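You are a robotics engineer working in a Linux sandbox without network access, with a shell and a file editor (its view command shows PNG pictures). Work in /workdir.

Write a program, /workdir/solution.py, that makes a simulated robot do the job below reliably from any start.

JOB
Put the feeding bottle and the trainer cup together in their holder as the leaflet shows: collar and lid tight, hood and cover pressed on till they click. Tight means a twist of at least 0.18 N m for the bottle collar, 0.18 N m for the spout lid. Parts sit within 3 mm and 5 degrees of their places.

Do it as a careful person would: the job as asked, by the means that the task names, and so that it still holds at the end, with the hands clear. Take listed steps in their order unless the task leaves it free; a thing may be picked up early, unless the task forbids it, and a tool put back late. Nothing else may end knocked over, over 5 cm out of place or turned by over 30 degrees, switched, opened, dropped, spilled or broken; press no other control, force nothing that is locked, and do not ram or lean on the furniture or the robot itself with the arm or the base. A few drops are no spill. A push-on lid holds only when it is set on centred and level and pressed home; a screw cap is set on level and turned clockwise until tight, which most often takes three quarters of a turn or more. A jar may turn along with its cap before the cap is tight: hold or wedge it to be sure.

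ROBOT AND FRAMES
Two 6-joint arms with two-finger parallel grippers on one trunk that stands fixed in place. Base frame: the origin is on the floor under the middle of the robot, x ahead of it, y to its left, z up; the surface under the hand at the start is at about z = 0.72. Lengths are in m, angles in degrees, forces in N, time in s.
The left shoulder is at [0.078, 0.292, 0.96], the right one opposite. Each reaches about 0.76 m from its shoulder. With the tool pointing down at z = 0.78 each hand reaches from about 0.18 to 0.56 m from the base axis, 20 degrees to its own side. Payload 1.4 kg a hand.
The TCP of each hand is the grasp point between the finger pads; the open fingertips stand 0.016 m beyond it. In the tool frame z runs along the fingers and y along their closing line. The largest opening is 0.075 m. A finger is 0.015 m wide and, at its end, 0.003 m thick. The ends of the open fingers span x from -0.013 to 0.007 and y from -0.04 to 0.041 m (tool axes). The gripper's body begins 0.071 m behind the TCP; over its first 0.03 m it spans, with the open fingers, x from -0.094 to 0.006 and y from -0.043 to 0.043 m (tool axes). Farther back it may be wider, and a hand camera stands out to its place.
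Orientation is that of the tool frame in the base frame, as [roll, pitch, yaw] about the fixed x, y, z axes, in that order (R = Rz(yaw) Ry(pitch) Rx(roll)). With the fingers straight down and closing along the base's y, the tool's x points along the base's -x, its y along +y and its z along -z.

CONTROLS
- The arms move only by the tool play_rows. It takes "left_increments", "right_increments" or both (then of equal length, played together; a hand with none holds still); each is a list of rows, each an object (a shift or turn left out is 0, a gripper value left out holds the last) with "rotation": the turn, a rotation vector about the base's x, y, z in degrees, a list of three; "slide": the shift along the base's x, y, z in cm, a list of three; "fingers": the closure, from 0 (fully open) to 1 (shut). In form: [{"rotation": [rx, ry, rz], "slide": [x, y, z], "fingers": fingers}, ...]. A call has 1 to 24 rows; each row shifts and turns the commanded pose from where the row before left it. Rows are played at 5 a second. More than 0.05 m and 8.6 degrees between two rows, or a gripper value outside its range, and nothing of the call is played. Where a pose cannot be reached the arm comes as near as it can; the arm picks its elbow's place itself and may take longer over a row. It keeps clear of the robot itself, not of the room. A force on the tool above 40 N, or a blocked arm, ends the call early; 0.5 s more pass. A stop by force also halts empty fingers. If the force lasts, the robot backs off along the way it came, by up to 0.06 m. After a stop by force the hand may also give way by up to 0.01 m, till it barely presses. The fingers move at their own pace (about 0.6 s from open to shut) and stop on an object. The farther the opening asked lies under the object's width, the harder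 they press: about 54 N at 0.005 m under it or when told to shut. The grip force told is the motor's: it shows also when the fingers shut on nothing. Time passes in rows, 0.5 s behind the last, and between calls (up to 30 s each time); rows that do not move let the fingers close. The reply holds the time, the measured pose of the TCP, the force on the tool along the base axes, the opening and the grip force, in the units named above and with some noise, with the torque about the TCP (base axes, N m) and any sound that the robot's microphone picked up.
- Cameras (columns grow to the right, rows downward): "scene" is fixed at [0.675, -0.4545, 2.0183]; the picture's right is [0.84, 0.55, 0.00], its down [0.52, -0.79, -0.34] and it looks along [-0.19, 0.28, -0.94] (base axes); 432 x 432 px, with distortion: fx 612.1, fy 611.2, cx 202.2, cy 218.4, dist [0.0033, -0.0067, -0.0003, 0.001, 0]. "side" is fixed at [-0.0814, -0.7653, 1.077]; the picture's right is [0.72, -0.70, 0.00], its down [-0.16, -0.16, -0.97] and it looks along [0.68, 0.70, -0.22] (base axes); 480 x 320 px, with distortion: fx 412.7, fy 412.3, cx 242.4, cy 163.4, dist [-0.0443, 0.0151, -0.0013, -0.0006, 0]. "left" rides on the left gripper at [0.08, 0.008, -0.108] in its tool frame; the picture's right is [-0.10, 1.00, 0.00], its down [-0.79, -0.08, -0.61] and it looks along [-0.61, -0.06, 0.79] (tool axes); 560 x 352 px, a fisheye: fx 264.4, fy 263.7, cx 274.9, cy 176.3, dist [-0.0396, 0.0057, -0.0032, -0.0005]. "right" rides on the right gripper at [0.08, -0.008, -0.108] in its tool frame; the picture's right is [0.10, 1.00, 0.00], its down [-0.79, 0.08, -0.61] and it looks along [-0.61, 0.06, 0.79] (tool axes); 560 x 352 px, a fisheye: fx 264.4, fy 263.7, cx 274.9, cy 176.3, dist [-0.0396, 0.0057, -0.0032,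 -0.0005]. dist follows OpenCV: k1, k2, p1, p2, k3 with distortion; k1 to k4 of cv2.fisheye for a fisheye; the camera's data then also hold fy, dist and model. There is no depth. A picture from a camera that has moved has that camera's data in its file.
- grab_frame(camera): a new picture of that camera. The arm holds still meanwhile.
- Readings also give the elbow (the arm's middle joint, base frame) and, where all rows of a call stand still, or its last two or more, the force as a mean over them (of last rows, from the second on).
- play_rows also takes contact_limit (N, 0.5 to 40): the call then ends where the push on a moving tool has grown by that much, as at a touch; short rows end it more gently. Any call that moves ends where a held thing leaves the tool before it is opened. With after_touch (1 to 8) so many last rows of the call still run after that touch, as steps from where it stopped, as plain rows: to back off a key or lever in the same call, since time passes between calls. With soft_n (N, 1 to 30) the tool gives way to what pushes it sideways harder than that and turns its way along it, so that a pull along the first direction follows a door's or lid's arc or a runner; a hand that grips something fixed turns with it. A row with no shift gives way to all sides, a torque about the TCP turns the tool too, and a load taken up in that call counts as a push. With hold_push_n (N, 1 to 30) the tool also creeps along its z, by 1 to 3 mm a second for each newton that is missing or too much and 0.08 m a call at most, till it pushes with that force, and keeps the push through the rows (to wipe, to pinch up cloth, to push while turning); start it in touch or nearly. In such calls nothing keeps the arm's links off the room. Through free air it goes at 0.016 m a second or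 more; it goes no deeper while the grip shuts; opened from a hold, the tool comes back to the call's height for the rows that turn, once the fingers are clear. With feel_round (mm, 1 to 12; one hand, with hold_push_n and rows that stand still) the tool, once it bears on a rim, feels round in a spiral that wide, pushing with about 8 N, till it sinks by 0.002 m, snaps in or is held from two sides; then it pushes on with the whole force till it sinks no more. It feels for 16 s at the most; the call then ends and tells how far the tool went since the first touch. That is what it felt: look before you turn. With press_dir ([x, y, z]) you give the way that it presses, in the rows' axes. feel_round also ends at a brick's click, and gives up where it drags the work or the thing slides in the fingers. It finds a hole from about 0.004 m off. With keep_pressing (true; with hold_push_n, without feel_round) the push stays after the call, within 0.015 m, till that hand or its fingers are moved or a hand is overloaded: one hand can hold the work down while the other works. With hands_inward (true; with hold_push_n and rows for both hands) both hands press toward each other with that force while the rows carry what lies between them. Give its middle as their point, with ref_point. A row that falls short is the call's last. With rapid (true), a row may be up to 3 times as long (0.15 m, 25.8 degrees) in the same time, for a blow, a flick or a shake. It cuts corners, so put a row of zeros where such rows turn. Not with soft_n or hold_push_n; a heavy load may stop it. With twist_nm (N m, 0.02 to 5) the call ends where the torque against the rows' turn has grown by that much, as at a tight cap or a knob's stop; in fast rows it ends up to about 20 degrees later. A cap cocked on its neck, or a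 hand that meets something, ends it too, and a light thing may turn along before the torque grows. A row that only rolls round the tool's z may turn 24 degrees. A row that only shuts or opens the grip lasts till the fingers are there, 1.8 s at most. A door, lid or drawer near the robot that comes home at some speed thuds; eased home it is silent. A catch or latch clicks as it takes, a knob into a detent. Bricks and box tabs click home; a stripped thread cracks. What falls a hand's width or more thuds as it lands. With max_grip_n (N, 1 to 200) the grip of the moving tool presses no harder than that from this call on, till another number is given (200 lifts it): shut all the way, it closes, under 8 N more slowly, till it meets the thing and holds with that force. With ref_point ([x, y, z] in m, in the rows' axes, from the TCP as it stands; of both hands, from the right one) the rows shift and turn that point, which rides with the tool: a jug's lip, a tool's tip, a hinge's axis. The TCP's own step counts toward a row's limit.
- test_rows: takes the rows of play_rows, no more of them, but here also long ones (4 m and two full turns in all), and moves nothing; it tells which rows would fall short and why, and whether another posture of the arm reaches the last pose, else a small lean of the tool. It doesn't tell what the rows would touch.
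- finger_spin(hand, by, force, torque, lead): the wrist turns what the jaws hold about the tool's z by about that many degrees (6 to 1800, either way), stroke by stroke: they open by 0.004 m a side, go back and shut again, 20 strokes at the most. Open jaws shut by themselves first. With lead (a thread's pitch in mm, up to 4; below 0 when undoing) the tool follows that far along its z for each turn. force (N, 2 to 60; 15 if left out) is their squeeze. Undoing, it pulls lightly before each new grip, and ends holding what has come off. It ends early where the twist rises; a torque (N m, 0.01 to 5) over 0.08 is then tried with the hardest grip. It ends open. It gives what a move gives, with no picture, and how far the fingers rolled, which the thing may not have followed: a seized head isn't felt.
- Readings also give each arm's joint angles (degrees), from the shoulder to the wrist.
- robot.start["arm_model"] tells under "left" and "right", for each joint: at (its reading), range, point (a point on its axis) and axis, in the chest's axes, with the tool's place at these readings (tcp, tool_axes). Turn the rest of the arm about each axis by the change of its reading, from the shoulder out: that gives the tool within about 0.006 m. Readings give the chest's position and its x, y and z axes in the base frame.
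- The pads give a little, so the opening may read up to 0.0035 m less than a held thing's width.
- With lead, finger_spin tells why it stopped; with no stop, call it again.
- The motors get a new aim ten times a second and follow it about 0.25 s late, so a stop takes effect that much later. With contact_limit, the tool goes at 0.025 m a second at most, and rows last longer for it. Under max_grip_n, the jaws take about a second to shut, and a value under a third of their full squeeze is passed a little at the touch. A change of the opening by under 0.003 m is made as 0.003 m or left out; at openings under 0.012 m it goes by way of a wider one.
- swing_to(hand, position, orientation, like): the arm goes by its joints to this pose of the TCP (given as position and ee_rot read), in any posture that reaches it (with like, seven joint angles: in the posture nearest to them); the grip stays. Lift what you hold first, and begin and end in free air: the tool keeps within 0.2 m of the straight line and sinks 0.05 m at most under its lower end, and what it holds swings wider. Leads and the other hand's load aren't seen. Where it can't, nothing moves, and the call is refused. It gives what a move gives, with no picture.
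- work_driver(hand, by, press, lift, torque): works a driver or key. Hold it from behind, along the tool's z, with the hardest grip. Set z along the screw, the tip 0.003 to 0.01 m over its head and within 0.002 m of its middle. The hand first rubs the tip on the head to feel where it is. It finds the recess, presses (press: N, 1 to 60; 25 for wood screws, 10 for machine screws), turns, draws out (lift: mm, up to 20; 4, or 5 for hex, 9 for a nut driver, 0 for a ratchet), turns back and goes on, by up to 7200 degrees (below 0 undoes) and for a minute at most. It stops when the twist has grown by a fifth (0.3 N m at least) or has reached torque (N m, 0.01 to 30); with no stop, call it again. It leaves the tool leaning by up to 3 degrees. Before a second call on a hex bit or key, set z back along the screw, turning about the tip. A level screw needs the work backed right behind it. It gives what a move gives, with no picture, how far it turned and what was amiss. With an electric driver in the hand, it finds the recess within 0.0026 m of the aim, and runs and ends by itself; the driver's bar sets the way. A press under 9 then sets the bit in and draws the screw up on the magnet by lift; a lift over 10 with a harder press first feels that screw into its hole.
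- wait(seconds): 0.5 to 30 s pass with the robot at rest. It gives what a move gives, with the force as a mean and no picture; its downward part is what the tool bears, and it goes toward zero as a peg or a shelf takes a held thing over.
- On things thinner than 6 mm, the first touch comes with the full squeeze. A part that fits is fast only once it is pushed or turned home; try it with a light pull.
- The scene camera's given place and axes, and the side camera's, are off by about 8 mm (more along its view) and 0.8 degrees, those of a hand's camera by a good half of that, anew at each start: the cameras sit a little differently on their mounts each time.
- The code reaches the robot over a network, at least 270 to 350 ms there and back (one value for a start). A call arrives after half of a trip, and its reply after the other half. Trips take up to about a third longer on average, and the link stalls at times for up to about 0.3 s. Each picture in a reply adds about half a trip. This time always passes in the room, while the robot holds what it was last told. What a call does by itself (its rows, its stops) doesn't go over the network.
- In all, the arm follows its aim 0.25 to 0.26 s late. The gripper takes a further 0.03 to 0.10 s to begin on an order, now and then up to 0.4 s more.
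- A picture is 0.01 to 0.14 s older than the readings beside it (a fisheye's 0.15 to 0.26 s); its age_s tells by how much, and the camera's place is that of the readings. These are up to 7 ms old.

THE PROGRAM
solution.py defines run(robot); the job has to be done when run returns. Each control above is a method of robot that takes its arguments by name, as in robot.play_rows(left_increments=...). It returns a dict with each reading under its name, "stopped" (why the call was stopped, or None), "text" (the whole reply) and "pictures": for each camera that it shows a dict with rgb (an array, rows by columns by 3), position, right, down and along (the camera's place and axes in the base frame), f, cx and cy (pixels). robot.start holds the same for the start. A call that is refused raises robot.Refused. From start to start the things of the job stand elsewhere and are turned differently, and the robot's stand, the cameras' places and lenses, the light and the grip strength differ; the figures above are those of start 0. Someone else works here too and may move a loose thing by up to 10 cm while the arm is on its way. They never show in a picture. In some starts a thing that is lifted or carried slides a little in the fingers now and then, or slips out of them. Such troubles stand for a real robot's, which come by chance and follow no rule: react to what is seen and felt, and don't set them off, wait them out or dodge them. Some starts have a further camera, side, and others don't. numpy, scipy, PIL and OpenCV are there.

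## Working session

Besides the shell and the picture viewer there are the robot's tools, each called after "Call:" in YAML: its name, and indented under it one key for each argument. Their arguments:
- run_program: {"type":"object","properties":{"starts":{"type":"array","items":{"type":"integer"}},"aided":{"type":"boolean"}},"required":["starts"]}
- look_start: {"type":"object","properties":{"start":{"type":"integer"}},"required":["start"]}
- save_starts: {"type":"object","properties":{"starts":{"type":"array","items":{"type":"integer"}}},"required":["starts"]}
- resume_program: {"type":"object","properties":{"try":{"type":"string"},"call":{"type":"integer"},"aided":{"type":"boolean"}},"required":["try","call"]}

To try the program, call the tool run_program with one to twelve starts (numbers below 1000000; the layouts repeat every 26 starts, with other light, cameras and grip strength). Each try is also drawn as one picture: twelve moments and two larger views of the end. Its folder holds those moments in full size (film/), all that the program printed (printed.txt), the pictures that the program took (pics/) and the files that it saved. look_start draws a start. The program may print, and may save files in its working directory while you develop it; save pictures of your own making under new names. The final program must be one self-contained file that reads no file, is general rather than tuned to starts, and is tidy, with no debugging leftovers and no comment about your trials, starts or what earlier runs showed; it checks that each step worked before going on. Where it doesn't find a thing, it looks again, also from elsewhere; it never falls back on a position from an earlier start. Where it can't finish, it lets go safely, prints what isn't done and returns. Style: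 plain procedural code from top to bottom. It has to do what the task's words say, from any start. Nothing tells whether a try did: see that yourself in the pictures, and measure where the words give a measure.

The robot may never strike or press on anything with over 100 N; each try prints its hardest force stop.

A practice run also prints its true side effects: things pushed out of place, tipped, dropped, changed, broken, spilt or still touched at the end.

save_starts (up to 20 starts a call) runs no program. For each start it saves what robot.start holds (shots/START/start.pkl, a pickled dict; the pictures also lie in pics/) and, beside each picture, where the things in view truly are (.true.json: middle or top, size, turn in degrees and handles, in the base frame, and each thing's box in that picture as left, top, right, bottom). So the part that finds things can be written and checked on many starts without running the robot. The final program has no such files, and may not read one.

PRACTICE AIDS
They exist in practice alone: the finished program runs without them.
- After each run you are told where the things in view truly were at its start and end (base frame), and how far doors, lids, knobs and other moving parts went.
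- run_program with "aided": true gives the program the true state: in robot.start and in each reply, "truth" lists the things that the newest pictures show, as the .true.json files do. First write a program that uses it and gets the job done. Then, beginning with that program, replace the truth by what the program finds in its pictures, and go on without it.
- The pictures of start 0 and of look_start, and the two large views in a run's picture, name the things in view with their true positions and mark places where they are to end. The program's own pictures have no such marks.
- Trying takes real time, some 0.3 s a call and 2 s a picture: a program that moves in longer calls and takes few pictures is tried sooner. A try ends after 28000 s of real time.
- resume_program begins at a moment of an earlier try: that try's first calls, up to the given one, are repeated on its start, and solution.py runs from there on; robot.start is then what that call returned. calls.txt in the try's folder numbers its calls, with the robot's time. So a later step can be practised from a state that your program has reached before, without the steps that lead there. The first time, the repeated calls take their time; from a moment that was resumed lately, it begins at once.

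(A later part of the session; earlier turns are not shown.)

View /workdir/tmp/b.png

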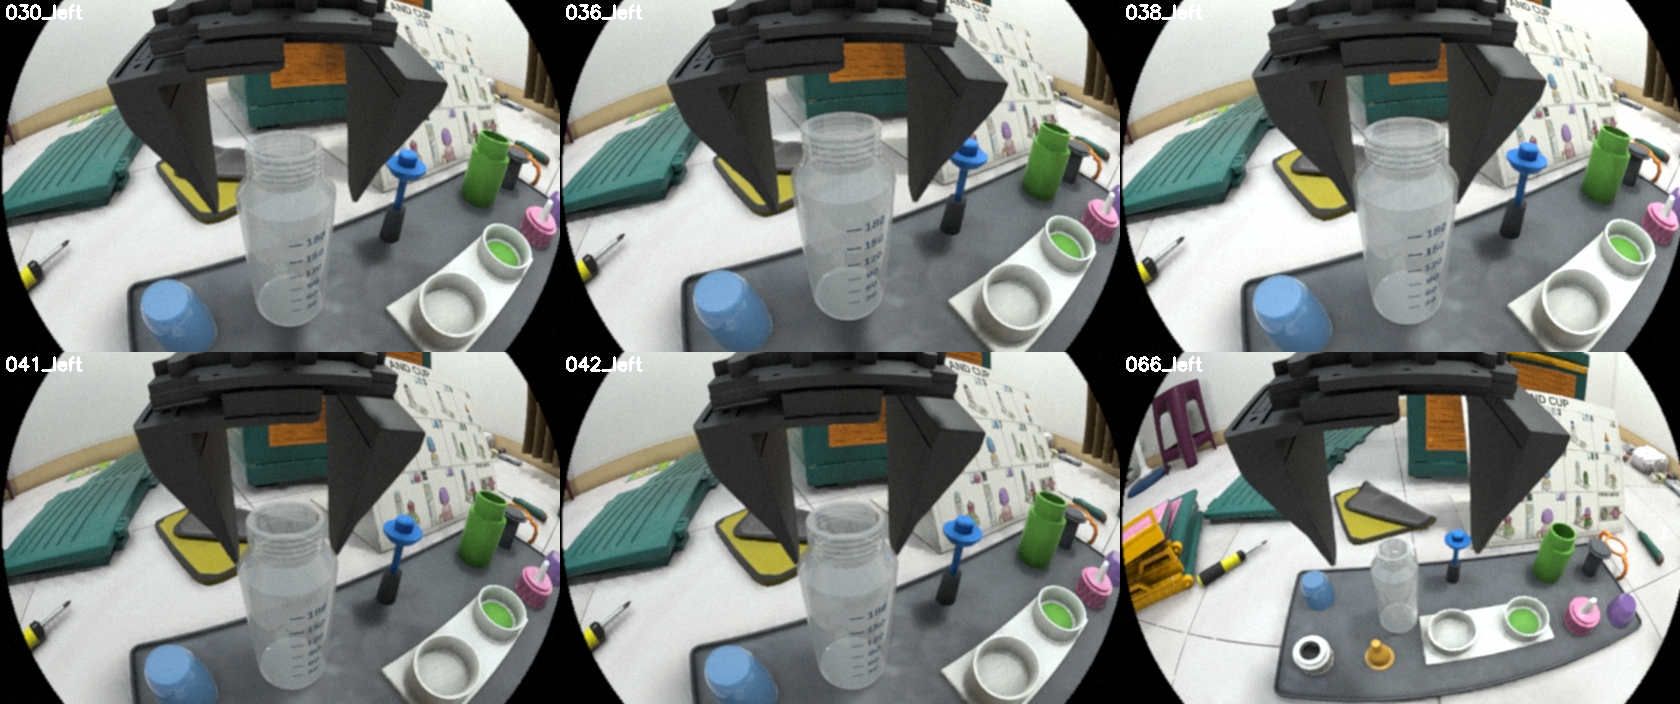

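View /workdir/tmp/c.png

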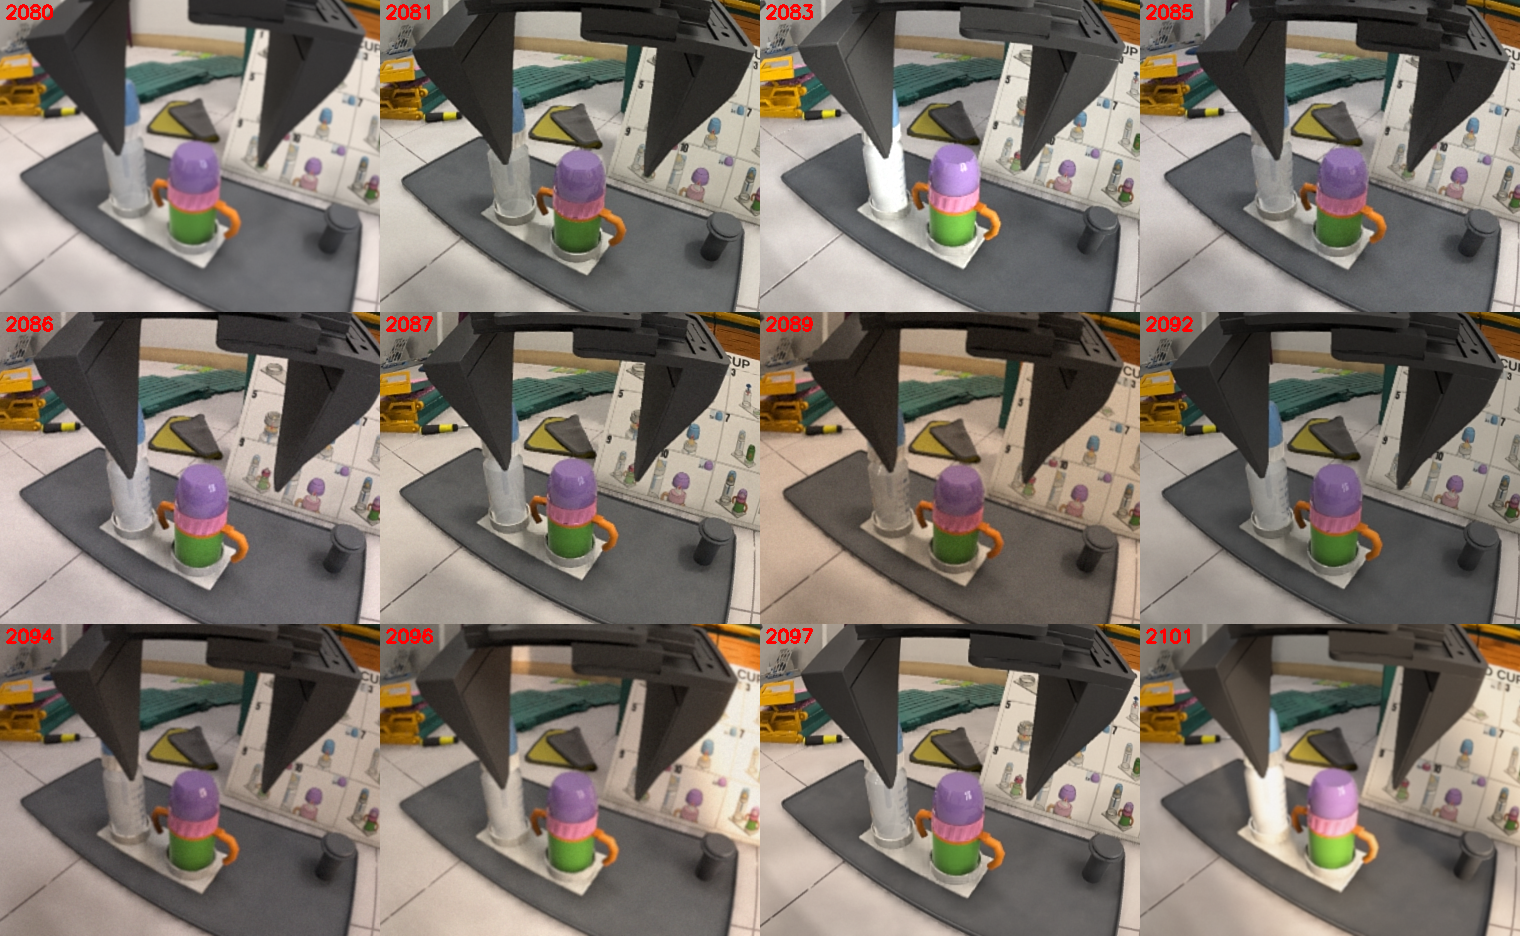

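Call:
run_program:
  starts: [3122,3124,3128,3130,3131,3133,3135,3138,3139,3140,3142,3144]

```text
start 3122: the program ran to its end; ended at 1096 s after 666 calls; force stops 0; side effects: none; picture: runs/040_start3122/film.png
truly, at the start (base frame, m): feeding bottle middle [0.534, 0.268, 0.789], turned -90.0 degrees; vent tube middle [0.554, 0.15, 0.77], turned -90.0 degrees; bottle teat middle [0.432, 0.265, 0.746], turned -90.0 degrees; trainer cup middle [0.538, -0.015, 0.77], turned -90.0 degrees; handle ring middle [0.522, -0.108, 0.759], turned 0.0 degrees; bottle collar middle [0.432, 0.348, 0.737], turned -90.0 degrees; bottle hood middle [0.534, 0.352, 0.747], turned -90.0 degrees; spout lid middle [0.432, -0.028, 0.749], turned -90.0 degrees; spout cover middle [0.414, -0.115, 0.742], turned -90.0 degrees; twin holder middle [0.452, 0.12, 0.736], turned -90.0 degrees; screwdriver middle [0.58, -0.369, 0.731], turned 84.0 degrees; drying tray middle [0.482, 0.12, 0.752], turned -90.0 degrees; cabinet top panel middle [0.234, -0.715, 0.74], turned -94.0 degrees
truly, at the end (base frame, m): feeding bottle middle [0.456, 0.172, 0.794], turned 13.0 degrees; vent tube middle [0.456, 0.172, 0.825], turned 50.0 degrees; bottle teat middle [0.457, 0.172, 0.882], turned 4.0 degrees; trainer cup middle [0.455, 0.067, 0.775], turned 161.0 degrees; handle ring middle [0.455, 0.067, 0.777], turned -89.0 degrees; bottle collar middle [0.456, 0.172, 0.859], turned 64.0 degrees; bottle hood middle [0.456, 0.172, 0.888], turned -151.0 degrees; spout lid middle [0.455, 0.067, 0.826], turned -62.0 degrees; spout cover middle [0.455, 0.067, 0.841], turned -48.0 degrees; screwdriver middle [0.58, -0.369, 0.731], turned 84.0 degrees; right pink door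 handle screw middle [0.441, 0.783, 0.884], turned to 0.0 degrees (shut 0.0, open 720.0); right pink door pivot pin middle [0.408, 0.799, 0.866], slid to -0.0 (shut 0.0, open 0.008); left teal door pivot pin middle [0.554, 0.647, 0.733], slid to -0.0 (shut 0.0, open 0.008); screwdriver middle [0.618, 0.551, 0.733], turned 42.0 degrees; leaflet middle [0.715, -0.114, 0.853], turned -92.0 degrees; drying tray middle [0.482, 0.12, 0.752], turned -90.0 degrees
truly, parts that move: right pink door handle screw turns from 0 (shut) to 720 (open) degrees: 0 at the start, 0 to 0 on the way, 0 at the end; left teal door pivot pin slides from 0 (shut) to 8 (open) mm: -0 at the start, -0 to -0 on the way, -0 at the end; right pink door pivot pin slides from 0 (shut) to 8 (open) mm: -0 at the start, -0 to -0 on the way, -0 at the end; left teal door handle screw turns from 0 (shut) to 720 (open) degrees: -0 at the start, -0 to -0 on the way, -0 at the end; left pink door pivot pin slides from 0 (shut) to 8 (open) mm: -0 at the start, -0 to -0 on the way, -0 at the end; left orange cabinet door turns from 0 (shut) to 150 (open) degrees: 0 at the start, 0 to 0 on the way, 0 at the end; right orange cabinet door turns from 0 (shut) to 150 (open) degrees: 0 at the start, 0 to 0 on the way, 0 at the end; left orange door handle screw turns from 0 (shut) to 720 (open) degrees: 0 at the start, 0 to 0 on the way, 0 at the end
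The collar is tight at a twist of 0.35 N m.
The lid is tight at a twist of 0.25 N m.
The bottle and the cup are put together.

start 3124: the program ran to its end; ended at 1141 s after 655 calls; force stops 0; side effects: none; picture: runs/040_start3124/film.png
truly, at the start (base frame, m): feeding bottle middle [0.534, 0.118, 0.789], turned -90.0 degrees; vent tube middle [0.554, 0.0, 0.77], turned -90.0 degrees; bottle teat middle [0.432, 0.115, 0.746], turned -90.0 degrees; trainer cup middle [0.538, -0.165, 0.77], turned -90.0 degrees; handle ring middle [0.522, -0.258, 0.759], turned 0.0 degrees; bottle collar middle [0.432, 0.198, 0.737], turned -90.0 degrees; bottle hood middle [0.534, 0.202, 0.747], turned -90.0 degrees; spout lid middle [0.432, -0.178, 0.749], turned -90.0 degrees; spout cover middle [0.414, -0.265, 0.742], turned -90.0 degrees; twin holder middle [0.452, -0.03, 0.736], turned -90.0 degrees; drying tray middle [0.482, -0.03, 0.752], turned -90.0 degrees; screwdriver middle [0.58, -0.519, 0.731], turned 84.0 degrees
truly, at the end (base frame, m): feeding bottle middle [0.454, 0.021, 0.794], turned 16.0 degrees; vent tube middle [0.453, 0.021, 0.825], turned 46.0 degrees; bottle teat middle [0.453, 0.021, 0.882], turned 5.0 degrees; trainer cup middle [0.452, -0.082, 0.775], turned 153.0 degrees; handle ring middle [0.451, -0.082, 0.777], turned -89.0 degrees; bottle collar middle [0.454, 0.021, 0.859], turned 71.0 degrees; bottle hood middle [0.454, 0.021, 0.888], turned -71.0 degrees; spout lid middle [0.452, -0.082, 0.826], turned -25.0 degrees; spout cover middle [0.452, -0.082, 0.841], turned -109.0 degrees; screwdriver middle [0.58, -0.519, 0.731], turned 84.0 degrees; screwdriver middle [0.618, 0.401, 0.733], turned 42.0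 degrees; twin holder middle [0.453, -0.031, 0.736], turned -91.0 degrees; drying tray middle [0.482, -0.03, 0.752], turned -90.0 degrees; leaflet middle [0.72, -0.236, 0.853], turned -90.0 degrees; loose right pink cabinet door middle [0.592, 0.677, 0.855], turned 132.0 degrees
truly, parts that move: right pink door handle screw turns from 0 (shut) to 720 (open) degrees: 0 at the start, 0 to 0 on the way, 0 at the end; right pink door pivot pin slides from 0 (shut) to 8 (open) mm: -0 at the start, -0 to -0 on the way, -0 at the end; left teal door pivot pin slides from 0 (shut) to 8 (open) mm: -0 at the start, -0 to -0 on the way, -0 at the end; right teal door pivot pin slides from 0 (shut) to 8 (open) mm: -0 at the start, -0 to -0 on the way, -0 at the end; left teal door handle screw turns from 0 (shut) to 720 (open) degrees: -0 at the start, -0 to -0 on the way, -0 at the end; left pink door pivot pin slides from 0 (shut) to 8 (open) mm: -0 at the start, -0 to -0 on the way, -0 at the end; left orange cabinet door turns from 0 (shut) to 150 (open) degrees: 0 at the start, 0 to 0 on the way, 0 at the end; loose left panel upper front barb slides from 0 (shut) to 4 (open) mm: -0 at the start, -0 to -0 on the way, -0 at the end
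Trouble: the teat has turned in the fingers.
Trouble: the collar is not where it was.
The collar is tight at a twist of 0.29 N m.
The lid is tight at a twist of 0.28 N m.
The bottle and the cup are put together.

start 3128: the program ran to its end; ended at 970 s after 594 calls; force stops 0; side effects: none; picture: runs/040_start3128/film.png
truly, at the start (base frame, m): feeding bottle middle [0.534, 0.218, 0.789], turned -90.0 degrees; vent tube middle [0.554, 0.1, 0.77], turned -90.0 degrees; bottle teat middle [0.432, 0.215, 0.746], turned -90.0 degrees; trainer cup middle [0.538, -0.065, 0.77], turned -90.0 degrees; handle ring middle [0.522, -0.158, 0.759], turned 0.0 degrees; bottle collar middle [0.432, 0.298, 0.737], turned -90.0 degrees; bottle hood middle [0.534, 0.302, 0.747], turned -90.0 degrees; spout lid middle [0.432, -0.078, 0.749], turned -90.0 degrees; spout cover middle [0.414, -0.165, 0.742], turned -90.0 degrees; screwdriver middle [0.58, -0.418, 0.731], turned 84.0 degrees; cabinet top panel middle [0.234, -0.765, 0.74], turned -94.0 degrees
truly, at the end (base frame, m): feeding bottle middle [0.454, 0.121, 0.794], turned 4.0 degrees; vent tube middle [0.454, 0.122, 0.825], turned 28.0 degrees; bottle teat middle [0.455, 0.122, 0.882], turned -8.0 degrees; trainer cup middle [0.454, 0.016, 0.775], turned -76.0 degrees; handle ring middle [0.453, 0.016, 0.777], turned 88.0 degrees; bottle collar middle [0.454, 0.121, 0.859], turned 155.0 degrees; bottle hood middle [0.454, 0.121, 0.888], turned -176.0 degrees; spout lid middle [0.454, 0.016, 0.826], turned 111.0 degrees; spout cover middle [0.454, 0.016, 0.841], turned -64.0 degrees; screwdriver middle [0.58, -0.418, 0.731], turned 84.0 degrees; screwdriver middle [0.618, 0.501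, 0.733], turned 42.0 degrees; leaflet middle [0.715, -0.161, 0.853], turned -89.0 degrees; twin holder middle [0.453, 0.069, 0.736], turned -91.0 degrees; drying tray middle [0.482, 0.07, 0.752], turned -90.0 degrees; loose right pink cabinet door middle [0.592, 0.777, 0.855], turned 132.0 degrees
truly, parts that move: left teal door pivot pin slides from 0 (shut) to 8 (open) mm: -0 at the start, -0 to -0 on the way, -0 at the end; left teal door handle screw turns from 0 (shut) to 720 (open) degrees: -0 at the start, -0 to -0 on the way, -0 at the end; left pink door pivot pin slides from 0 (shut) to 8 (open) mm: -0 at the start, -0 to -0 on the way, -0 at the end; left orange cabinet door turns from 0 (shut) to 150 (open) degrees: 0 at the start, 0 to 0 on the way, 0 at the end; loose left panel upper front barb slides from 0 (shut) to 4 (open) mm: -0 at the start, -0 to -0 on the way, -0 at the end; right orange cabinet door turns from 0 (shut) to 150 (open) degrees: 0 at the start, 0 to 0 on the way, 0 at the end; left orange door handle screw turns from 0 (shut) to 720 (open) degrees: 0 at the start, 0 to 0 on the way, 0 at the end; loose right panel upper rear barb slides from 0 (shut) to 4 (open) mm: -0 at the start, -0 to -0 on the way, -0 at the end
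The collar is tight at a twist of 0.22 N m.
The lid is tight at a twist of 0.31 N m.
The bottle and the cup are put together.

start 3130: the program ran to its end; ended at 993 s after 608 calls; force stops 0; side effects: none; picture: runs/040_start3130/film.png
truly, at the start (base frame, m): feeding bottle middle [0.534, 0.118, 0.789], turned -90.0 degrees; vent tube middle [0.554, 0.0, 0.77], turned -90.0 degrees; bottle teat middle [0.432, 0.115, 0.746], turned -90.0 degrees; trainer cup middle [0.538, -0.165, 0.77], turned -90.0 degrees; handle ring middle [0.522, -0.258, 0.759], turned 0.0 degrees; bottle collar middle [0.432, 0.198, 0.737], turned -90.0 degrees; bottle hood middle [0.534, 0.202, 0.747], turned -90.0 degrees; spout lid middle [0.432, -0.178, 0.749], turned -90.0 degrees; spout cover middle [0.414, -0.265, 0.742], turned -90.0 degrees; right pink door pivot pin middle [0.408, 0.649, 0.866], slid to -0.0 (shut 0.0, open 0.008); screwdriver middle [0.58, -0.519, 0.731], turned 84.0 degrees; screwdriver middle [0.618, 0.401, 0.733], turned 42.0 degrees; loose right pink cabinet door middle [0.592, 0.677, 0.855], turned 132.0 degrees
truly, at the end (base frame, m): feeding bottle middle [0.451, 0.023, 0.794], turned 19.0 degrees; vent tube middle [0.452, 0.023, 0.825], turned 46.0 degrees; bottle teat middle [0.452, 0.023, 0.882], turned -14.0 degrees; trainer cup middle [0.452, -0.081, 0.775], turned 170.0 degrees; handle ring middle [0.452, -0.081, 0.777], turned -91.0 degrees; bottle collar middle [0.451, 0.023, 0.859], turned 155.0 degrees; bottle hood middle [0.451, 0.023, 0.888], turned -59.0 degrees; spout lid middle [0.452, -0.081, 0.826], turned -4.0 degrees; spout cover middle [0.452, -0.081, 0.841], turned -77.0 degrees; screwdriver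 middle [0.58, -0.519, 0.731], turned 84.0 degrees; screwdriver middle [0.618, 0.401, 0.733], turned 42.0 degrees; leaflet middle [0.715, -0.246, 0.853], turned -91.0 degrees; drying tray middle [0.482, -0.03, 0.752], turned -90.0 degrees; twin holder middle [0.452, -0.029, 0.736], turned -90.0 degrees; loose right pink cabinet door middle [0.592, 0.677, 0.855], turned 132.0 degrees
truly, parts that move: right pink door pivot pin slides from 0 (shut) to 8 (open) mm: -0 at the start, -0 to -0 on the way, -0 at the end; left teal door pivot pin slides from 0 (shut) to 8 (open) mm: -0 at the start, -0 to -0 on the way, -0 at the end; left teal door handle screw turns from 0 (shut) to 720 (open) degrees: -0 at the start, -0 to -0 on the way, -0 at the end; left pink door pivot pin slides from 0 (shut) to 8 (open) mm: -0 at the start, -0 to -0 on the way, -0 at the end; left orange cabinet door turns from 0 (shut) to 150 (open) degrees: 0 at the start, 0 to 0 on the way, 0 at the end; loose left panel upper front barb slides from 0 (shut) to 4 (open) mm: -0 at the start, -0 to -0 on the way, -0 at the end; right orange cabinet door turns from 0 (shut) to 150 (open) degrees: 0 at the start, 0 to 0 on the way, 0 at the end; left orange door handle screw turns from 0 (shut) to 720 (open) degrees: 0 at the start, 0 to 0 on the way, 0 at the end
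The collar is tight at a twist of 0.30 N m.
The lid is tight at a twist of 0.29 N m.
The bottle and the cup are put together.

start 3131: the program ran to its end; ended at 1019 s after 591 calls; force stops 0; side effects: none; picture: runs/040_start3131/film.png
truly, at the start (base frame, m): feeding bottle middle [0.534, 0.168, 0.789], turned -90.0 degrees; vent tube middle [0.554, 0.05, 0.77], turned -90.0 degrees; bottle teat middle [0.432, 0.165, 0.746], turned -90.0 degrees; trainer cup middle [0.538, -0.115, 0.77], turned -90.0 degrees; handle ring middle [0.522, -0.208, 0.759], turned 0.0 degrees; bottle collar middle [0.432, 0.248, 0.737], turned -90.0 degrees; bottle hood middle [0.534, 0.252, 0.747], turned -90.0 degrees; spout lid middle [0.432, -0.128, 0.749], turned -90.0 degrees; spout cover middle [0.414, -0.215, 0.742], turned -90.0 degrees; screwdriver middle [0.58, -0.469, 0.731], turned 84.0 degrees; screwdriver middle [0.618, 0.451, 0.733], turned 42.0 degrees; loose right pink cabinet door middle [0.592, 0.727, 0.855], turned 132.0 degrees
truly, at the end (base frame, m): feeding bottle middle [0.453, 0.07, 0.794], turned 3.0 degrees; vent tube middle [0.453, 0.071, 0.825], turned 43.0 degrees; bottle teat middle [0.453, 0.07, 0.882], turned -19.0 degrees; trainer cup middle [0.451, -0.035, 0.775], turned 150.0 degrees; handle ring middle [0.451, -0.035, 0.777], turned -91.0 degrees; bottle collar middle [0.453, 0.07, 0.859], turned 158.0 degrees; bottle hood middle [0.453, 0.07, 0.888], turned -69.0 degrees; spout lid middle [0.451, -0.035, 0.826], turned -3.0 degrees; spout cover middle [0.451, -0.035, 0.841], turned -63.0 degrees; screwdriver middle [0.58, -0.469, 0.731], turned 84.0 degrees; screwdriver middle [0.618, 0.451, 0.733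], turned 42.0 degrees; leaflet middle [0.717, -0.189, 0.853], turned -90.0 degrees; twin holder middle [0.452, 0.018, 0.736], turned -91.0 degrees; drying tray middle [0.482, 0.02, 0.752], turned -90.0 degrees; loose right pink cabinet door middle [0.592, 0.727, 0.855], turned 132.0 degrees
truly, parts that move: left teal door handle screw turns from 0 (shut) to 720 (open) degrees: -0 at the start, -0 to -0 on the way, -0 at the end; left teal door pivot pin slides from 0 (shut) to 8 (open) mm: -0 at the start, -0 to -0 on the way, -0 at the end; left pink door pivot pin slides from 0 (shut) to 8 (open) mm: -0 at the start, -0 to -0 on the way, -0 at the end; left orange cabinet door turns from 0 (shut) to 150 (open) degrees: 0 at the start, 0 to 0 on the way, 0 at the end; loose left panel upper front barb slides from 0 (shut) to 4 (open) mm: -0 at the start, -0 to -0 on the way, -0 at the end; loose right panel upper rear barb slides from 0 (shut) to 4 (open) mm: -0 at the start, -0 to -0 on the way, -0 at the end; right orange cabinet door turns from 0 (shut) to 150 (open) degrees: 0 at the start, 0 to 0 on the way, 0 at the end; left orange door handle screw turns from 0 (shut) to 720 (open) degrees: 0 at the start, 0 to 0 on the way, 0 at the end
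The collar is tight at a twist of 0.33 N m.
The lid is tight at a twist of 0.24 N m.
The bottle and the cup are put together.

start 3133: the program ran to its end; ended at 1028 s after 604 calls; force stops 0; side effects: none; picture: runs/040_start3133/film.png
truly, at the start (base frame, m): feeding bottle middle [0.534, 0.218, 0.789], turned -90.0 degrees; vent tube middle [0.554, 0.1, 0.77], turned -90.0 degrees; bottle teat middle [0.432, 0.215, 0.746], turned -90.0 degrees; trainer cup middle [0.538, -0.065, 0.77], turned -90.0 degrees; handle ring middle [0.522, -0.158, 0.759], turned 0.0 degrees; bottle collar middle [0.432, 0.298, 0.737], turned -90.0 degrees; bottle hood middle [0.534, 0.302, 0.747], turned -90.0 degrees; spout lid middle [0.432, -0.078, 0.749], turned -90.0 degrees; spout cover middle [0.414, -0.165, 0.742], turned -90.0 degrees; twin holder middle [0.452, 0.07, 0.736], turned -90.0 degrees; drying tray middle [0.482, 0.07, 0.752], turned -90.0 degrees; leaflet middle [0.705, -0.151, 0.853], turned -90.0 degrees; screwdriver middle [0.58, -0.419, 0.731], turned 84.0 degrees
truly, at the end (base frame, m): feeding bottle middle [0.453, 0.121, 0.794], turned 3.0 degrees; vent tube middle [0.453, 0.121, 0.825], turned 39.0 degrees; bottle teat middle [0.453, 0.122, 0.882], turned -16.0 degrees; trainer cup middle [0.45, 0.017, 0.775], turned 156.0 degrees; handle ring middle [0.45, 0.017, 0.777], turned -91.0 degrees; bottle collar middle [0.453, 0.121, 0.859], turned 158.0 degrees; bottle hood middle [0.453, 0.121, 0.888], turned -172.0 degrees; spout lid middle [0.45, 0.017, 0.826], turned 17.0 degrees; spout cover middle [0.45, 0.017, 0.841], turned -66.0 degrees; screwdriver middle [0.58, -0.419, 0.731], turned 84.0 degrees;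 screwdriver middle [0.618, 0.501, 0.733], turned 42.0 degrees; leaflet middle [0.705, -0.151, 0.853], turned -90.0 degrees; twin holder middle [0.452, 0.068, 0.736], turned -91.0 degrees; drying tray middle [0.482, 0.07, 0.752], turned -90.0 degrees; loose right pink cabinet door middle [0.592, 0.777, 0.855], turned 132.0 degrees
truly, parts that move: left teal door pivot pin slides from 0 (shut) to 8 (open) mm: -0 at the start, -0 to -0 on the way, -0 at the end; left teal door handle screw turns from 0 (shut) to 720 (open) degrees: -0 at the start, -0 to -0 on the way, -0 at the end; left pink door pivot pin slides from 0 (shut) to 8 (open) mm: -0 at the start, -0 to -0 on the way, -0 at the end; left orange cabinet door turns from 0 (shut) to 150 (open) degrees: 0 at the start, 0 to 0 on the way, 0 at the end; loose left panel upper front barb slides from 0 (shut) to 4 (open) mm: -0 at the start, -0 to -0 on the way, -0 at the end; loose right panel upper rear barb slides from 0 (shut) to 4 (open) mm: -0 at the start, -0 to -0 on the way, -0 at the end; right orange cabinet door turns from 0 (shut) to 150 (open) degrees: 0 at the start, 0 to 0 on the way, 0 at the end; left orange door handle screw turns from 0 (shut) to 720 (open) degrees: 0 at the start, 0 to 0 on the way, 0 at the end
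The collar is tight at a twist of 0.22 N m.
The lid is tight at a twist of 0.27 N m.
The bottle and the cup are put together.

start 3135: the program ran to its end; ended at 1005 s after 609 calls; force stops 0; side effects: none; picture: runs/040_start3135/film.png
truly, at the start (base frame, m): feeding bottle middle [0.534, 0.118, 0.789], turned -90.0 degrees; vent tube middle [0.554, 0.0, 0.77], turned -90.0 degrees; bottle teat middle [0.432, 0.115, 0.746], turned -90.0 degrees; trainer cup middle [0.538, -0.165, 0.77], turned -90.0 degrees; handle ring middle [0.522, -0.258, 0.759], turned 0.0 degrees; bottle collar middle [0.432, 0.198, 0.737], turned -90.0 degrees; bottle hood middle [0.534, 0.202, 0.747], turned -90.0 degrees; spout lid middle [0.432, -0.178, 0.749], turned -90.0 degrees; spout cover middle [0.414, -0.265, 0.742], turned -90.0 degrees; screwdriver middle [0.58, -0.519, 0.731], turned 84.0 degrees; twin holder middle [0.452, -0.03, 0.736], turned -90.0 degrees; drying tray middle [0.482, -0.03, 0.752], turned -90.0 degrees; cabinet top panel middle [0.234, -0.865, 0.74], turned -94.0 degrees; screwdriver middle [0.618, 0.401, 0.733], turned 42.0 degrees
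truly, at the end (base frame, m): feeding bottle middle [0.453, 0.021, 0.794], turned 15.0 degrees; vent tube middle [0.454, 0.02, 0.825], turned 43.0 degrees; bottle teat middle [0.454, 0.02, 0.882], turned -17.0 degrees; trainer cup middle [0.451, -0.085, 0.775], turned 166.0 degrees; handle ring middle [0.45, -0.084, 0.777], turned -92.0 degrees; bottle collar middle [0.453, 0.021, 0.859], turned 158.0 degrees; bottle hood middle [0.453, 0.021, 0.888], turned -70.0 degrees; spout lid middle [0.451, -0.085, 0.826], turned -14.0 degrees; spout cover middle [0.451, -0.085, 0.841], turned -96.0 degrees; screwdriver middle [0.58, -0.519, 0.731], turned 84.0 degrees; screwdriver middle [0.618, 0.401, 0.733], turned 42.0 degrees; leaflet middle [0.721, -0.244, 0.853], turned -89.0 degrees; twin holder middle [0.452, -0.032, 0.736], turned -91.0 degrees; drying tray middle [0.482, -0.03, 0.752], turned -90.0 degrees; loose right pink cabinet door middle [0.592, 0.677, 0.855], turned 132.0 degrees
truly, parts that move: right pink door handle screw turns from 0 (shut) to 720 (open) degrees: 0 at the start, 0 to 0 on the way, 0 at the end; right pink door pivot pin slides from 0 (shut) to 8 (open) mm: -0 at the start, -0 to -0 on the way, -0 at the end; right teal door pivot pin slides from 0 (shut) to 8 (open) mm: -0 at the start, -0 to -0 on the way, -0 at the end; left teal door pivot pin slides from 0 (shut) to 8 (open) mm: -0 at the start, -0 to -0 on the way, -0 at the end; left teal door handle screw turns from 0 (shut) to 720 (open) degrees: -0 at the start, -0 to -0 on the way, -0 at the end; left pink door pivot pin slides from 0 (shut) to 8 (open) mm: -0 at the start, -0 to -0 on the way, -0 at the end; left orange cabinet door turns from 0 (shut) to 150 (open) degrees: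 0 at the start, 0 to 0 on the way, 0 at the end; loose left panel upper front barb slides from 0 (shut) to 4 (open) mm: -0 at the start, -0 to -0 on the way, -0 at the end
The collar is tight at a twist of 0.32 N m.
The lid is tight at a twist of 0.23 N m.
The bottle and the cup are put together.

start 3138: the program ran to its end; ended at 1040 s after 642 calls; force stops 0; side effects: none; picture: runs/040_start3138/film.png
truly, at the start (base frame, m): feeding bottle middle [0.534, 0.118, 0.789], turned -90.0 degrees; vent tube middle [0.554, 0.0, 0.77], turned -90.0 degrees; bottle teat middle [0.432, 0.115, 0.746], turned -90.0 degrees; trainer cup middle [0.538, -0.165, 0.77], turned -90.0 degrees; handle ring middle [0.522, -0.258, 0.759], turned 0.0 degrees; bottle collar middle [0.432, 0.198, 0.737], turned -90.0 degrees; bottle hood middle [0.534, 0.202, 0.747], turned -90.0 degrees; spout lid middle [0.432, -0.178, 0.749], turned -90.0 degrees; spout cover middle [0.414, -0.265, 0.742], turned -90.0 degrees; twin holder middle [0.452, -0.03, 0.736], turned -90.0 degrees; drying tray middle [0.482, -0.03, 0.752], turned -90.0 degrees; screwdriver middle [0.58, -0.519, 0.731], turned 84.0 degrees
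truly, at the end (base frame, m): feeding bottle middle [0.453, 0.02, 0.794], turned -114.0 degrees; vent tube middle [0.453, 0.02, 0.825], turned -87.0 degrees; bottle teat middle [0.453, 0.021, 0.882], turned -142.0 degrees; trainer cup middle [0.45, -0.085, 0.775], turned 163.0 degrees; handle ring middle [0.45, -0.084, 0.777], turned -92.0 degrees; bottle collar middle [0.453, 0.02, 0.859], turned 34.0 degrees; bottle hood middle [0.453, 0.02, 0.888], turned -61.0 degrees; spout lid middle [0.45, -0.085, 0.826], turned -25.0 degrees; spout cover middle [0.45, -0.085, 0.841], turned -77.0 degrees; screwdriver middle [0.58, -0.519, 0.731], turned 84.0 degrees; screwdriver middle [0.618, 0.401, 0.733], turned 42.0 degrees; leaflet middle [0.715, -0.26, 0.853], turned -90.0 degrees; twin holder middle [0.452, -0.032, 0.736], turned -91.0 degrees; drying tray middle [0.482, -0.03, 0.752], turned -90.0 degrees
truly, parts that move: left teal door handle screw turns from 0 (shut) to 720 (open) degrees: -0 at the start, -0 to -0 on the way, -0 at the end; left teal door pivot pin slides from 0 (shut) to 8 (open) mm: -0 at the start, -0 to -0 on the way, -0 at the end; left pink door pivot pin slides from 0 (shut) to 8 (open) mm: -0 at the start, -0 to -0 on the way, -0 at the end; left orange cabinet door turns from 0 (shut) to 150 (open) degrees: 0 at the start, 0 to 0 on the way, 0 at the end; loose left panel upper front barb slides from 0 (shut) to 4 (open) mm: -0 at the start, -0 to -0 on the way, -0 at the end; loose right panel upper rear barb slides from 0 (shut) to 4 (open) mm: -0 at the start, -0 to -0 on the way, -0 at the end; right pink door pivot pin slides from 0 (shut) to 8 (open) mm: -0 at the start, -0 to -0 on the way, -0 at the end; left orange door handle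 screw turns from 0 (shut) to 720 (open) degrees: 0 at the start, 0 to 0 on the way, 0 at the end
The collar is tight at a twist of 0.30 N m.
The lid is tight at a twist of 0.31 N m.
The bottle and the cup are put together.

start 3139: the program ran to its end; ended at 1081 s after 665 calls; force stops 0; side effects: none; picture: runs/040_start3139/film.png
truly, at the start (base frame, m): feeding bottle middle [0.534, 0.268, 0.789], turned -90.0 degrees; vent tube middle [0.554, 0.15, 0.77], turned -90.0 degrees; bottle teat middle [0.432, 0.265, 0.746], turned -90.0 degrees; trainer cup middle [0.538, -0.015, 0.77], turned -90.0 degrees; handle ring middle [0.522, -0.108, 0.759], turned 0.0 degrees; bottle collar middle [0.432, 0.348, 0.737], turned -90.0 degrees; bottle hood middle [0.534, 0.352, 0.747], turned -90.0 degrees; spout lid middle [0.432, -0.028, 0.749], turned -90.0 degrees; spout cover middle [0.414, -0.115, 0.742], turned -90.0 degrees; screwdriver middle [0.58, -0.369, 0.731], turned 84.0 degrees; right pink door pivot pin middle [0.408, 0.799, 0.866], slid to -0.0 (shut 0.0, open 0.008); cabinet top panel middle [0.234, -0.715, 0.74], turned -94.0 degrees
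truly, at the end (base frame, m): feeding bottle middle [0.453, 0.17, 0.794], turned 9.0 degrees; vent tube middle [0.453, 0.17, 0.825], turned 46.0 degrees; bottle teat middle [0.453, 0.17, 0.882], turned -11.0 degrees; trainer cup middle [0.451, 0.066, 0.775], turned -32.0 degrees; handle ring middle [0.451, 0.066, 0.777], turned 88.0 degrees; bottle collar middle [0.453, 0.17, 0.859], turned 62.0 degrees; bottle hood middle [0.453, 0.17, 0.888], turned -167.0 degrees; spout lid middle [0.451, 0.066, 0.826], turned 112.0 degrees; spout cover middle [0.451, 0.066, 0.841], turned -81.0 degrees; screwdriver middle [0.58, -0.369, 0.731], turned 84.0 degrees; screwdriver middle [0.618, 0.551, 0.733], turned 42.0 degrees; leaflet middle [0.715, -0.11, 0.853], turned -90.0 degrees; twin holder middle [0.452, 0.118, 0.736], turned -92.0 degrees; drying tray middle [0.482, 0.12, 0.752], turned -90.0 degrees; loose right pink cabinet door middle [0.592, 0.827, 0.855], turned 132.0 degrees
truly, parts that move: right pink door pivot pin slides from 0 (shut) to 8 (open) mm: -0 at the start, -0 to -0 on the way, -0 at the end; left teal door pivot pin slides from 0 (shut) to 8 (open) mm: -0 at the start, -0 to -0 on the way, -0 at the end; left teal door handle screw turns from 0 (shut) to 720 (open) degrees: -0 at the start, -0 to -0 on the way, -0 at the end; left pink door pivot pin slides from 0 (shut) to 8 (open) mm: -0 at the start, -0 to -0 on the way, -0 at the end; left orange cabinet door turns from 0 (shut) to 150 (open) degrees: 0 at the start, 0 to 0 on the way, 0 at the end; left orange door handle screw turns from 0 (shut) to 720 (open) degrees: 0 at the start, 0 to 0 on the way, 0 at the end; loose left panel upper front barb slides from 0 (shut) to 4 (open) mm: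 -0 at the start, -0 to -0 on the way, -0 at the end; right orange cabinet door turns from 0 (shut) to 150 (open) degrees: 0 at the start, 0 to 0 on the way, 0 at the end
The collar is tight at a twist of 0.30 N m.
Trouble: the right hand does not get to its place.
The lid is tight at a twist of 0.28 N m.
The bottle and the cup are put together.

start 3140: the program ran to its end; ended at 1038 s after 607 calls; force stops 0; side effects: none; picture: runs/040_start3140/film.png
truly, at the start (base frame, m): feeding bottle middle [0.534, 0.168, 0.789], turned -90.0 degrees; vent tube middle [0.554, 0.05, 0.77], turned -90.0 degrees; bottle teat middle [0.432, 0.165, 0.746], turned -90.0 degrees; trainer cup middle [0.538, -0.115, 0.77], turned -90.0 degrees; handle ring middle [0.522, -0.208, 0.759], turned 0.0 degrees; bottle collar middle [0.432, 0.248, 0.737], turned -90.0 degrees; bottle hood middle [0.534, 0.252, 0.747], turned -90.0 degrees; spout lid middle [0.432, -0.128, 0.749], turned -90.0 degrees; spout cover middle [0.414, -0.215, 0.742], turned -90.0 degrees; right pink door pivot pin middle [0.408, 0.699, 0.866], slid to -0.0 (shut 0.0, open 0.008); screwdriver middle [0.58, -0.469, 0.731], turned 84.0 degrees; screwdriver middle [0.618, 0.451, 0.733], turned 42.0 degrees; loose right pink cabinet door middle [0.592, 0.727, 0.855], turned 132.0 degrees
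truly, at the end (base frame, m): feeding bottle middle [0.452, 0.07, 0.794], turned 12.0 degrees; vent tube middle [0.453, 0.07, 0.825], turned 43.0 degrees; bottle teat middle [0.452, 0.07, 0.882], turned -12.0 degrees; trainer cup middle [0.451, -0.033, 0.775], turned 136.0 degrees; handle ring middle [0.45, -0.033, 0.777], turned -92.0 degrees; bottle collar middle [0.452, 0.07, 0.859], turned 159.0 degrees; bottle hood middle [0.452, 0.07, 0.888], turned -66.0 degrees; spout lid middle [0.451, -0.033, 0.826], turned -11.0 degrees; spout cover middle [0.451, -0.033, 0.841], turned -84.0 degrees; screwdriver middle [0.58, -0.469, 0.731], turned 84.0 degrees; screwdriver middle [0.618, 0.451, 0.733], turned 42.0 degrees; leaflet middle [0.715, -0.21, 0.853], turned -90.0 degrees; twin holder middle [0.452, 0.018, 0.736], turned -91.0 degrees; drying tray middle [0.482, 0.02, 0.752], turned -90.0 degrees; loose right pink cabinet door middle [0.592, 0.727, 0.855], turned 132.0 degrees
truly, parts that move: right pink door pivot pin slides from 0 (shut) to 8 (open) mm: -0 at the start, -0 to -0 on the way, -0 at the end; left teal door handle screw turns from 0 (shut) to 720 (open) degrees: -0 at the start, -0 to -0 on the way, -0 at the end; left teal door pivot pin slides from 0 (shut) to 8 (open) mm: -0 at the start, -0 to -0 on the way, -0 at the end; left pink door pivot pin slides from 0 (shut) to 8 (open) mm: -0 at the start, -0 to -0 on the way, -0 at the end; left orange cabinet door turns from 0 (shut) to 150 (open) degrees: 0 at the start, 0 to 0 on the way, 0 at the end; loose left panel upper front barb slides from 0 (shut) to 4 (open) mm: -0 at the start, -0 to -0 on the way, -0 at the end; right orange cabinet door turns from 0 (shut) to 150 (open) degrees: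 0 at the start, 0 to 0 on the way, 0 at the end; left orange door handle screw turns from 0 (shut) to 720 (open) degrees: 0 at the start, 0 to 0 on the way, 0 at the end
The collar is tight at a twist of 0.27 N m.
The lid is tight at a twist of 0.29 N m.
The bottle and the cup are put together.

start 3142: the program ran to its end; ended at 1110 s after 651 calls; force stops 1, the hardest at 40 N; side effects: none; picture: runs/040_start3142/film.png
truly, at the start (base frame, m): feeding bottle middle [0.534, 0.268, 0.789], turned -90.0 degrees; vent tube middle [0.554, 0.15, 0.77], turned -90.0 degrees; bottle teat middle [0.432, 0.265, 0.746], turned -90.0 degrees; trainer cup middle [0.538, -0.015, 0.77], turned -90.0 degrees; handle ring middle [0.522, -0.108, 0.759], turned 0.0 degrees; bottle collar middle [0.432, 0.348, 0.737], turned -90.0 degrees; bottle hood middle [0.534, 0.352, 0.747], turned -90.0 degrees; spout lid middle [0.432, -0.028, 0.749], turned -90.0 degrees; spout cover middle [0.414, -0.115, 0.742], turned -90.0 degrees; screwdriver middle [0.58, -0.368, 0.731], turned 84.0 degrees; twin holder middle [0.452, 0.12, 0.736], turned -90.0 degrees; drying tray middle [0.482, 0.12, 0.752], turned -90.0 degrees; cabinet top panel middle [0.234, -0.715, 0.74], turned -94.0 degrees
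truly, at the end (base frame, m): feeding bottle middle [0.456, 0.173, 0.794], turned 14.0 degrees; vent tube middle [0.456, 0.173, 0.825], turned 53.0 degrees; bottle teat middle [0.456, 0.173, 0.882], turned 5.0 degrees; trainer cup middle [0.453, 0.068, 0.775], turned 160.0 degrees; handle ring middle [0.453, 0.068, 0.777], turned -92.0 degrees; bottle collar middle [0.456, 0.173, 0.859], turned 62.0 degrees; bottle hood middle [0.456, 0.173, 0.888], turned -163.0 degrees; spout lid middle [0.453, 0.068, 0.826], turned -64.0 degrees; spout cover middle [0.453, 0.068, 0.841], turned -96.0 degrees; screwdriver middle [0.58, -0.368, 0.731], turned 84.0 degrees; right pink door pivot pin middle [0.408, 0.8, 0.866], slid to -0.0 (shut 0.0, open 0.008); screwdriver middle [0.618, 0.551, 0.733], turned 42.0 degrees; leaflet middle [0.715, -0.11, 0.853], turned -90.0 degrees; twin holder middle [0.454, 0.12, 0.736], turned -91.0 degrees; drying tray middle [0.482, 0.12, 0.752], turned -90.0 degrees; loose right pink cabinet door middle [0.592, 0.827, 0.855], turned 132.0 degrees
truly, parts that move: right pink door pivot pin slides from 0 (shut) to 8 (open) mm: -0 at the start, -0 to -0 on the way, -0 at the end; left teal door pivot pin slides from 0 (shut) to 8 (open) mm: -0 at the start, -0 to -0 on the way, -0 at the end; left teal door handle screw turns from 0 (shut) to 720 (open) degrees: -0 at the start, -0 to -0 on the way, -0 at the end; left pink door pivot pin slides from 0 (shut) to 8 (open) mm: -0 at the start, -0 to -0 on the way, -0 at the end; left orange cabinet door turns from 0 (shut) to 150 (open) degrees: 0 at the start, 0 to 0 on the way, 0 at the end; right orange cabinet door turns from 0 (shut) to 150 (open) degrees: 0 at the start, 0 to 0 on the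 way, 0 at the end; left orange door handle screw turns from 0 (shut) to 720 (open) degrees: 0 at the start, 0 to 0 on the way, 0 at the end
The collar is tight at a twist of 0.28 N m.
Trouble: the right hand was stopped: stopped in row 4 (right hand): the force on the tool passed its limit at 40 N (the readings are from after the stop); the commanded pose is now the measured one.
The lid is tight at a twist of 0.37 N m.
The bottle and the cup are put together.

start 3144: the program ran to its end; ended at 1098 s after 682 calls; force stops 0; side effects: none; picture: runs/040_start3144/film.png
truly, at the start (base frame, m): feeding bottle middle [0.534, 0.268, 0.789], turned -90.0 degrees; vent tube middle [0.554, 0.15, 0.77], turned -90.0 degrees; bottle teat middle [0.432, 0.265, 0.746], turned -90.0 degrees; trainer cup middle [0.538, -0.015, 0.77], turned -90.0 degrees; handle ring middle [0.522, -0.108, 0.759], turned 0.0 degrees; bottle collar middle [0.432, 0.348, 0.737], turned -90.0 degrees; bottle hood middle [0.534, 0.352, 0.747], turned -90.0 degrees; spout lid middle [0.432, -0.028, 0.749], turned -90.0 degrees; spout cover middle [0.414, -0.115, 0.742], turned -90.0 degrees; twin holder middle [0.452, 0.12, 0.736], turned -90.0 degrees; screwdriver middle [0.58, -0.369, 0.731], turned 84.0 degrees; drying tray middle [0.482, 0.12, 0.752], turned -90.0 degrees; cabinet top panel middle [0.234, -0.715, 0.74], turned -94.0 degrees
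truly, at the end (base frame, m): feeding bottle middle [0.452, 0.167, 0.794], turned 20.0 degrees; vent tube middle [0.452, 0.166, 0.825], turned 59.0 degrees; bottle teat middle [0.452, 0.166, 0.882], turned 2.0 degrees; trainer cup middle [0.451, 0.062, 0.775], turned 165.0 degrees; handle ring middle [0.451, 0.062, 0.777], turned -91.0 degrees; bottle collar middle [0.452, 0.167, 0.859], turned 112.0 degrees; bottle hood middle [0.452, 0.167, 0.888], turned -157.0 degrees; spout lid middle [0.451, 0.062, 0.826], turned -57.0 degrees; spout cover middle [0.451, 0.062, 0.841], turned -64.0 degrees; screwdriver middle [0.58, -0.369, 0.731], turned 84.0 degrees; screwdriver middle [0.618, 0.551, 0.733], turned 42.0 degrees; leaflet middle [0.715, -0.11, 0.853], turned -90.0 degrees; twin holder middle [0.451, 0.114, 0.736], turned -92.0 degrees; drying tray middle [0.482, 0.119, 0.752], turned -90.0 degrees
truly, parts that move: left teal door pivot pin slides from 0 (shut) to 8 (open) mm: -0 at the start, -0 to -0 on the way, -0 at the end; left teal door handle screw turns from 0 (shut) to 720 (open) degrees: -0 at the start, -0 to -0 on the way, -0 at the end; left pink door pivot pin slides from 0 (shut) to 8 (open) mm: -0 at the start, -0 to -0 on the way, -0 at the end; left orange cabinet door turns from 0 (shut) to 150 (open) degrees: 0 at the start, 0 to 0 on the way, 0 at the end; left orange door handle screw turns from 0 (shut) to 720 (open) degrees: 0 at the start, 0 to 0 on the way, 0 at the end; right orange cabinet door turns from 0 (shut) to 150 (open) degrees: 0 at the start, 0 to 0 on the way, 0 at the end; right pink door pivot pin slides from 0 (shut) to 8 (open) mm: -0 at the start, -0 to -0 on the way, -0 at the end; right orange door handle screw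 turns from 0 (shut) to 720 (open) degrees: 0 at the start, 0 to 0 on the way, 0 at the end
The collar is tight at a twist of 0.24 N m.
The lid is tight at a twist of 0.24 N m.
The bottle and the cup are put together.
```

```bash
cd /workdir && for s in 3139 3142 3124; do echo "== $s"; ls runs/040_start$s/pics/*.png | sed 's/.*\///; s/.png//; s/_left/l/; s/_right/r/; s/_scene/S/' | sort -n | tr '\n' ' '; echo; ls runs/040_start$s/film | tr '\n' ' '; echo; grep -v "play_rows$\|grab_frame$" runs/040_start$s/calls.txt | head; done
```

```text
== 3139
000S 000_side 000l 000r 002l 005r 006S 010l 012l 017r 021r 026l 031l 033l 036l 038l 046l 047r 049l 050r 053l 054r 056l 058r 063l 064r 072l 075l 078l 080l 083l 089l 090r 094l 095r 097l 099r 101l 102r 105l 106r 110l 111r 119l 121l 126l 128l 130l 137l 138r 142l 143r 146l 147r 149l 150r 155l 156r 163l 167l 169l 171l 173l 179l 180r 184l 185r 190l 191r 199l 200r 202l 203r 207l 208r 216l 218l 221l 226l 229l 239l 241l 255l 257l 268l 271l 285l 287l 301l 303l 317l 320l 326l 328l 332l 334l 336l 344l 345r 349l 350r 355l 356r 363l 364r 367l 368r 378l 379r 387r 389r 394r 396r 398r 404r 405l 411r 412l 415r 416l 418r 419l 423r 424l 432r 434r 437r 439r 441r 446r 447l 451r 452l 454r 455l 458r 459l 461r 462l 466r 467l 473r 477r 482r 484r 486r 494r 495l 500r 501l 508r 509l 511r 512l 516r 517l 521r 524r 526r 532r 534r 553r 559r 563r 568r 570r 584r 586r 599r 601r 612r 614r 625r 627r 638r 640r 653r 655r 662r 665r 669r 673r 675r 677r 679r 686r 687l 690r 691l 697r 698l 700r 701l 703r 704l 713r 714l 719l 722r 
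00_0s.png 01_31s.png 02_83s.png 03_123s.png 04_173s.png 05_245s.png 06_378s.png 07_521s.png 08_645s.png 09_755s.png 10_935s.png 11_1081s.png 
== 3142
000S 000_side 000l 000r 002l 005r 006S 010l 013l 017r 019r 025l 028l 031l 034l 036l 045l 046r 049l 050r 058l 059r 062l 063r 068l 069r 077l 079l 083l 085l 088l 094l 095r 099l 100r 102l 103r 106l 107r 109l 111r 115l 116r 124l 127l 132l 134l 137l 144l 145r 147l 148r 154l 155r 158l 159r 163l 165r 167l 168r 172l 174r 182l 184l 187l 190l 192l 198l 199r 202l 203r 208l 209r 214l 215r 217l 218r 222l 224r 231l 233l 236l 241l 244l 255l 257l 268l 270l 281l 283l 294l 296l 309l 311l 322l 325l 331l 333l 335l 337l 339l 346l 347r 350l 351r 353l 354r 360l 361r 363l 364r 376l 377r 383r 385r 391r 393r 395r 402r 403l 405r 406l 414r 415l 417r 418l 422r 423l 431r 433r 435r 437r 439r 444r 445l 448r 449l 454r 455l 462r 463l 465r 466l 470r 471l 478r 480r 484r 486r 488r 493r 494l 499r 500l 508r 509l 511r 512l 516r 517l 522r 524r 526r 532r 534r 546r 548r 561r 563r 574r 577r 593r 597r 599r 605r 607r 618r 620r 627r 630r 638l 642l 647l 649l 651l 657l 658r 661l 662r 665l 667r 674l 675r 678l 679r 685l 686r 688l 689r 697l 698r 703l 707r 
00_0s.png 01_37s.png 02_88s.png 03_129s.png 04_185s.png 05_258s.png 06_401s.png 07_556s.png 08_686s.png 09_801s.png 10_993s.png 11_1110s.png 
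== 3124
000S 000_side 000l 000r 002l 005r 006S 010l 013l 017r 019r 025l 029l 035l 037l 040l 047l 048r 053l 054r 063l 064r 067l 068r 073l 074r 083r 089r 091r 094r 096r 104r 105l 108r 109l 113r 114l 116r 118l 120r 121l 126r 127l 134l 136l 139l 141l 143l 149l 150r 156l 157r 163l 164r 188l 190l 192l 196l 199l 202l 204l 207l 212l 213r 219l 220r 222l 223r 228l 229r 237l 238r 240l 241r 246l 247r 253l 260l 262l 265l 268l 270l 273l 275l 278l 283l 284r 288l 289r 291l 292r 294l 295r 297l 298r 302l 303r 310l 312l 314l 319l 322l 332l 335l 345l 347l 358l 360l 371l 373l 384l 386l 400l 403l 409l 411l 413l 415l 417l 423l 424r 427l 428r 430l 431r 434l 435r 437l 438r 448l 449r 455r 458r 460r 462r 464r 471r 472l 474r 475l 479r 480l 482r 483l 487r 488l 495r 498r 500r 502r 504r 510r 511l 514r 515l 521r 522l 527r 528l 530r 531l 535r 536l 543r 545r 547r 550r 552r 557r 558l 562r 563l 567r 568l 570r 571l 575r 576l 581r 583r 588r 593r 595r 605r 608r 618r 620r 630r 632r 643r 645r 655r 658r 663r 665r 667r 669r 671r 677r 678l 681r 682l 684r 685l 692r 693l 695r 696l 705r 706l 711l 714r 
00_0s.png 01_37s.png 02_81s.png 03_120s.png 04_187s.png 05_259s.png 06_403s.png 07_560s.png 08_694s.png 09_811s.png 10_1004s.png 11_1141s.png 
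```

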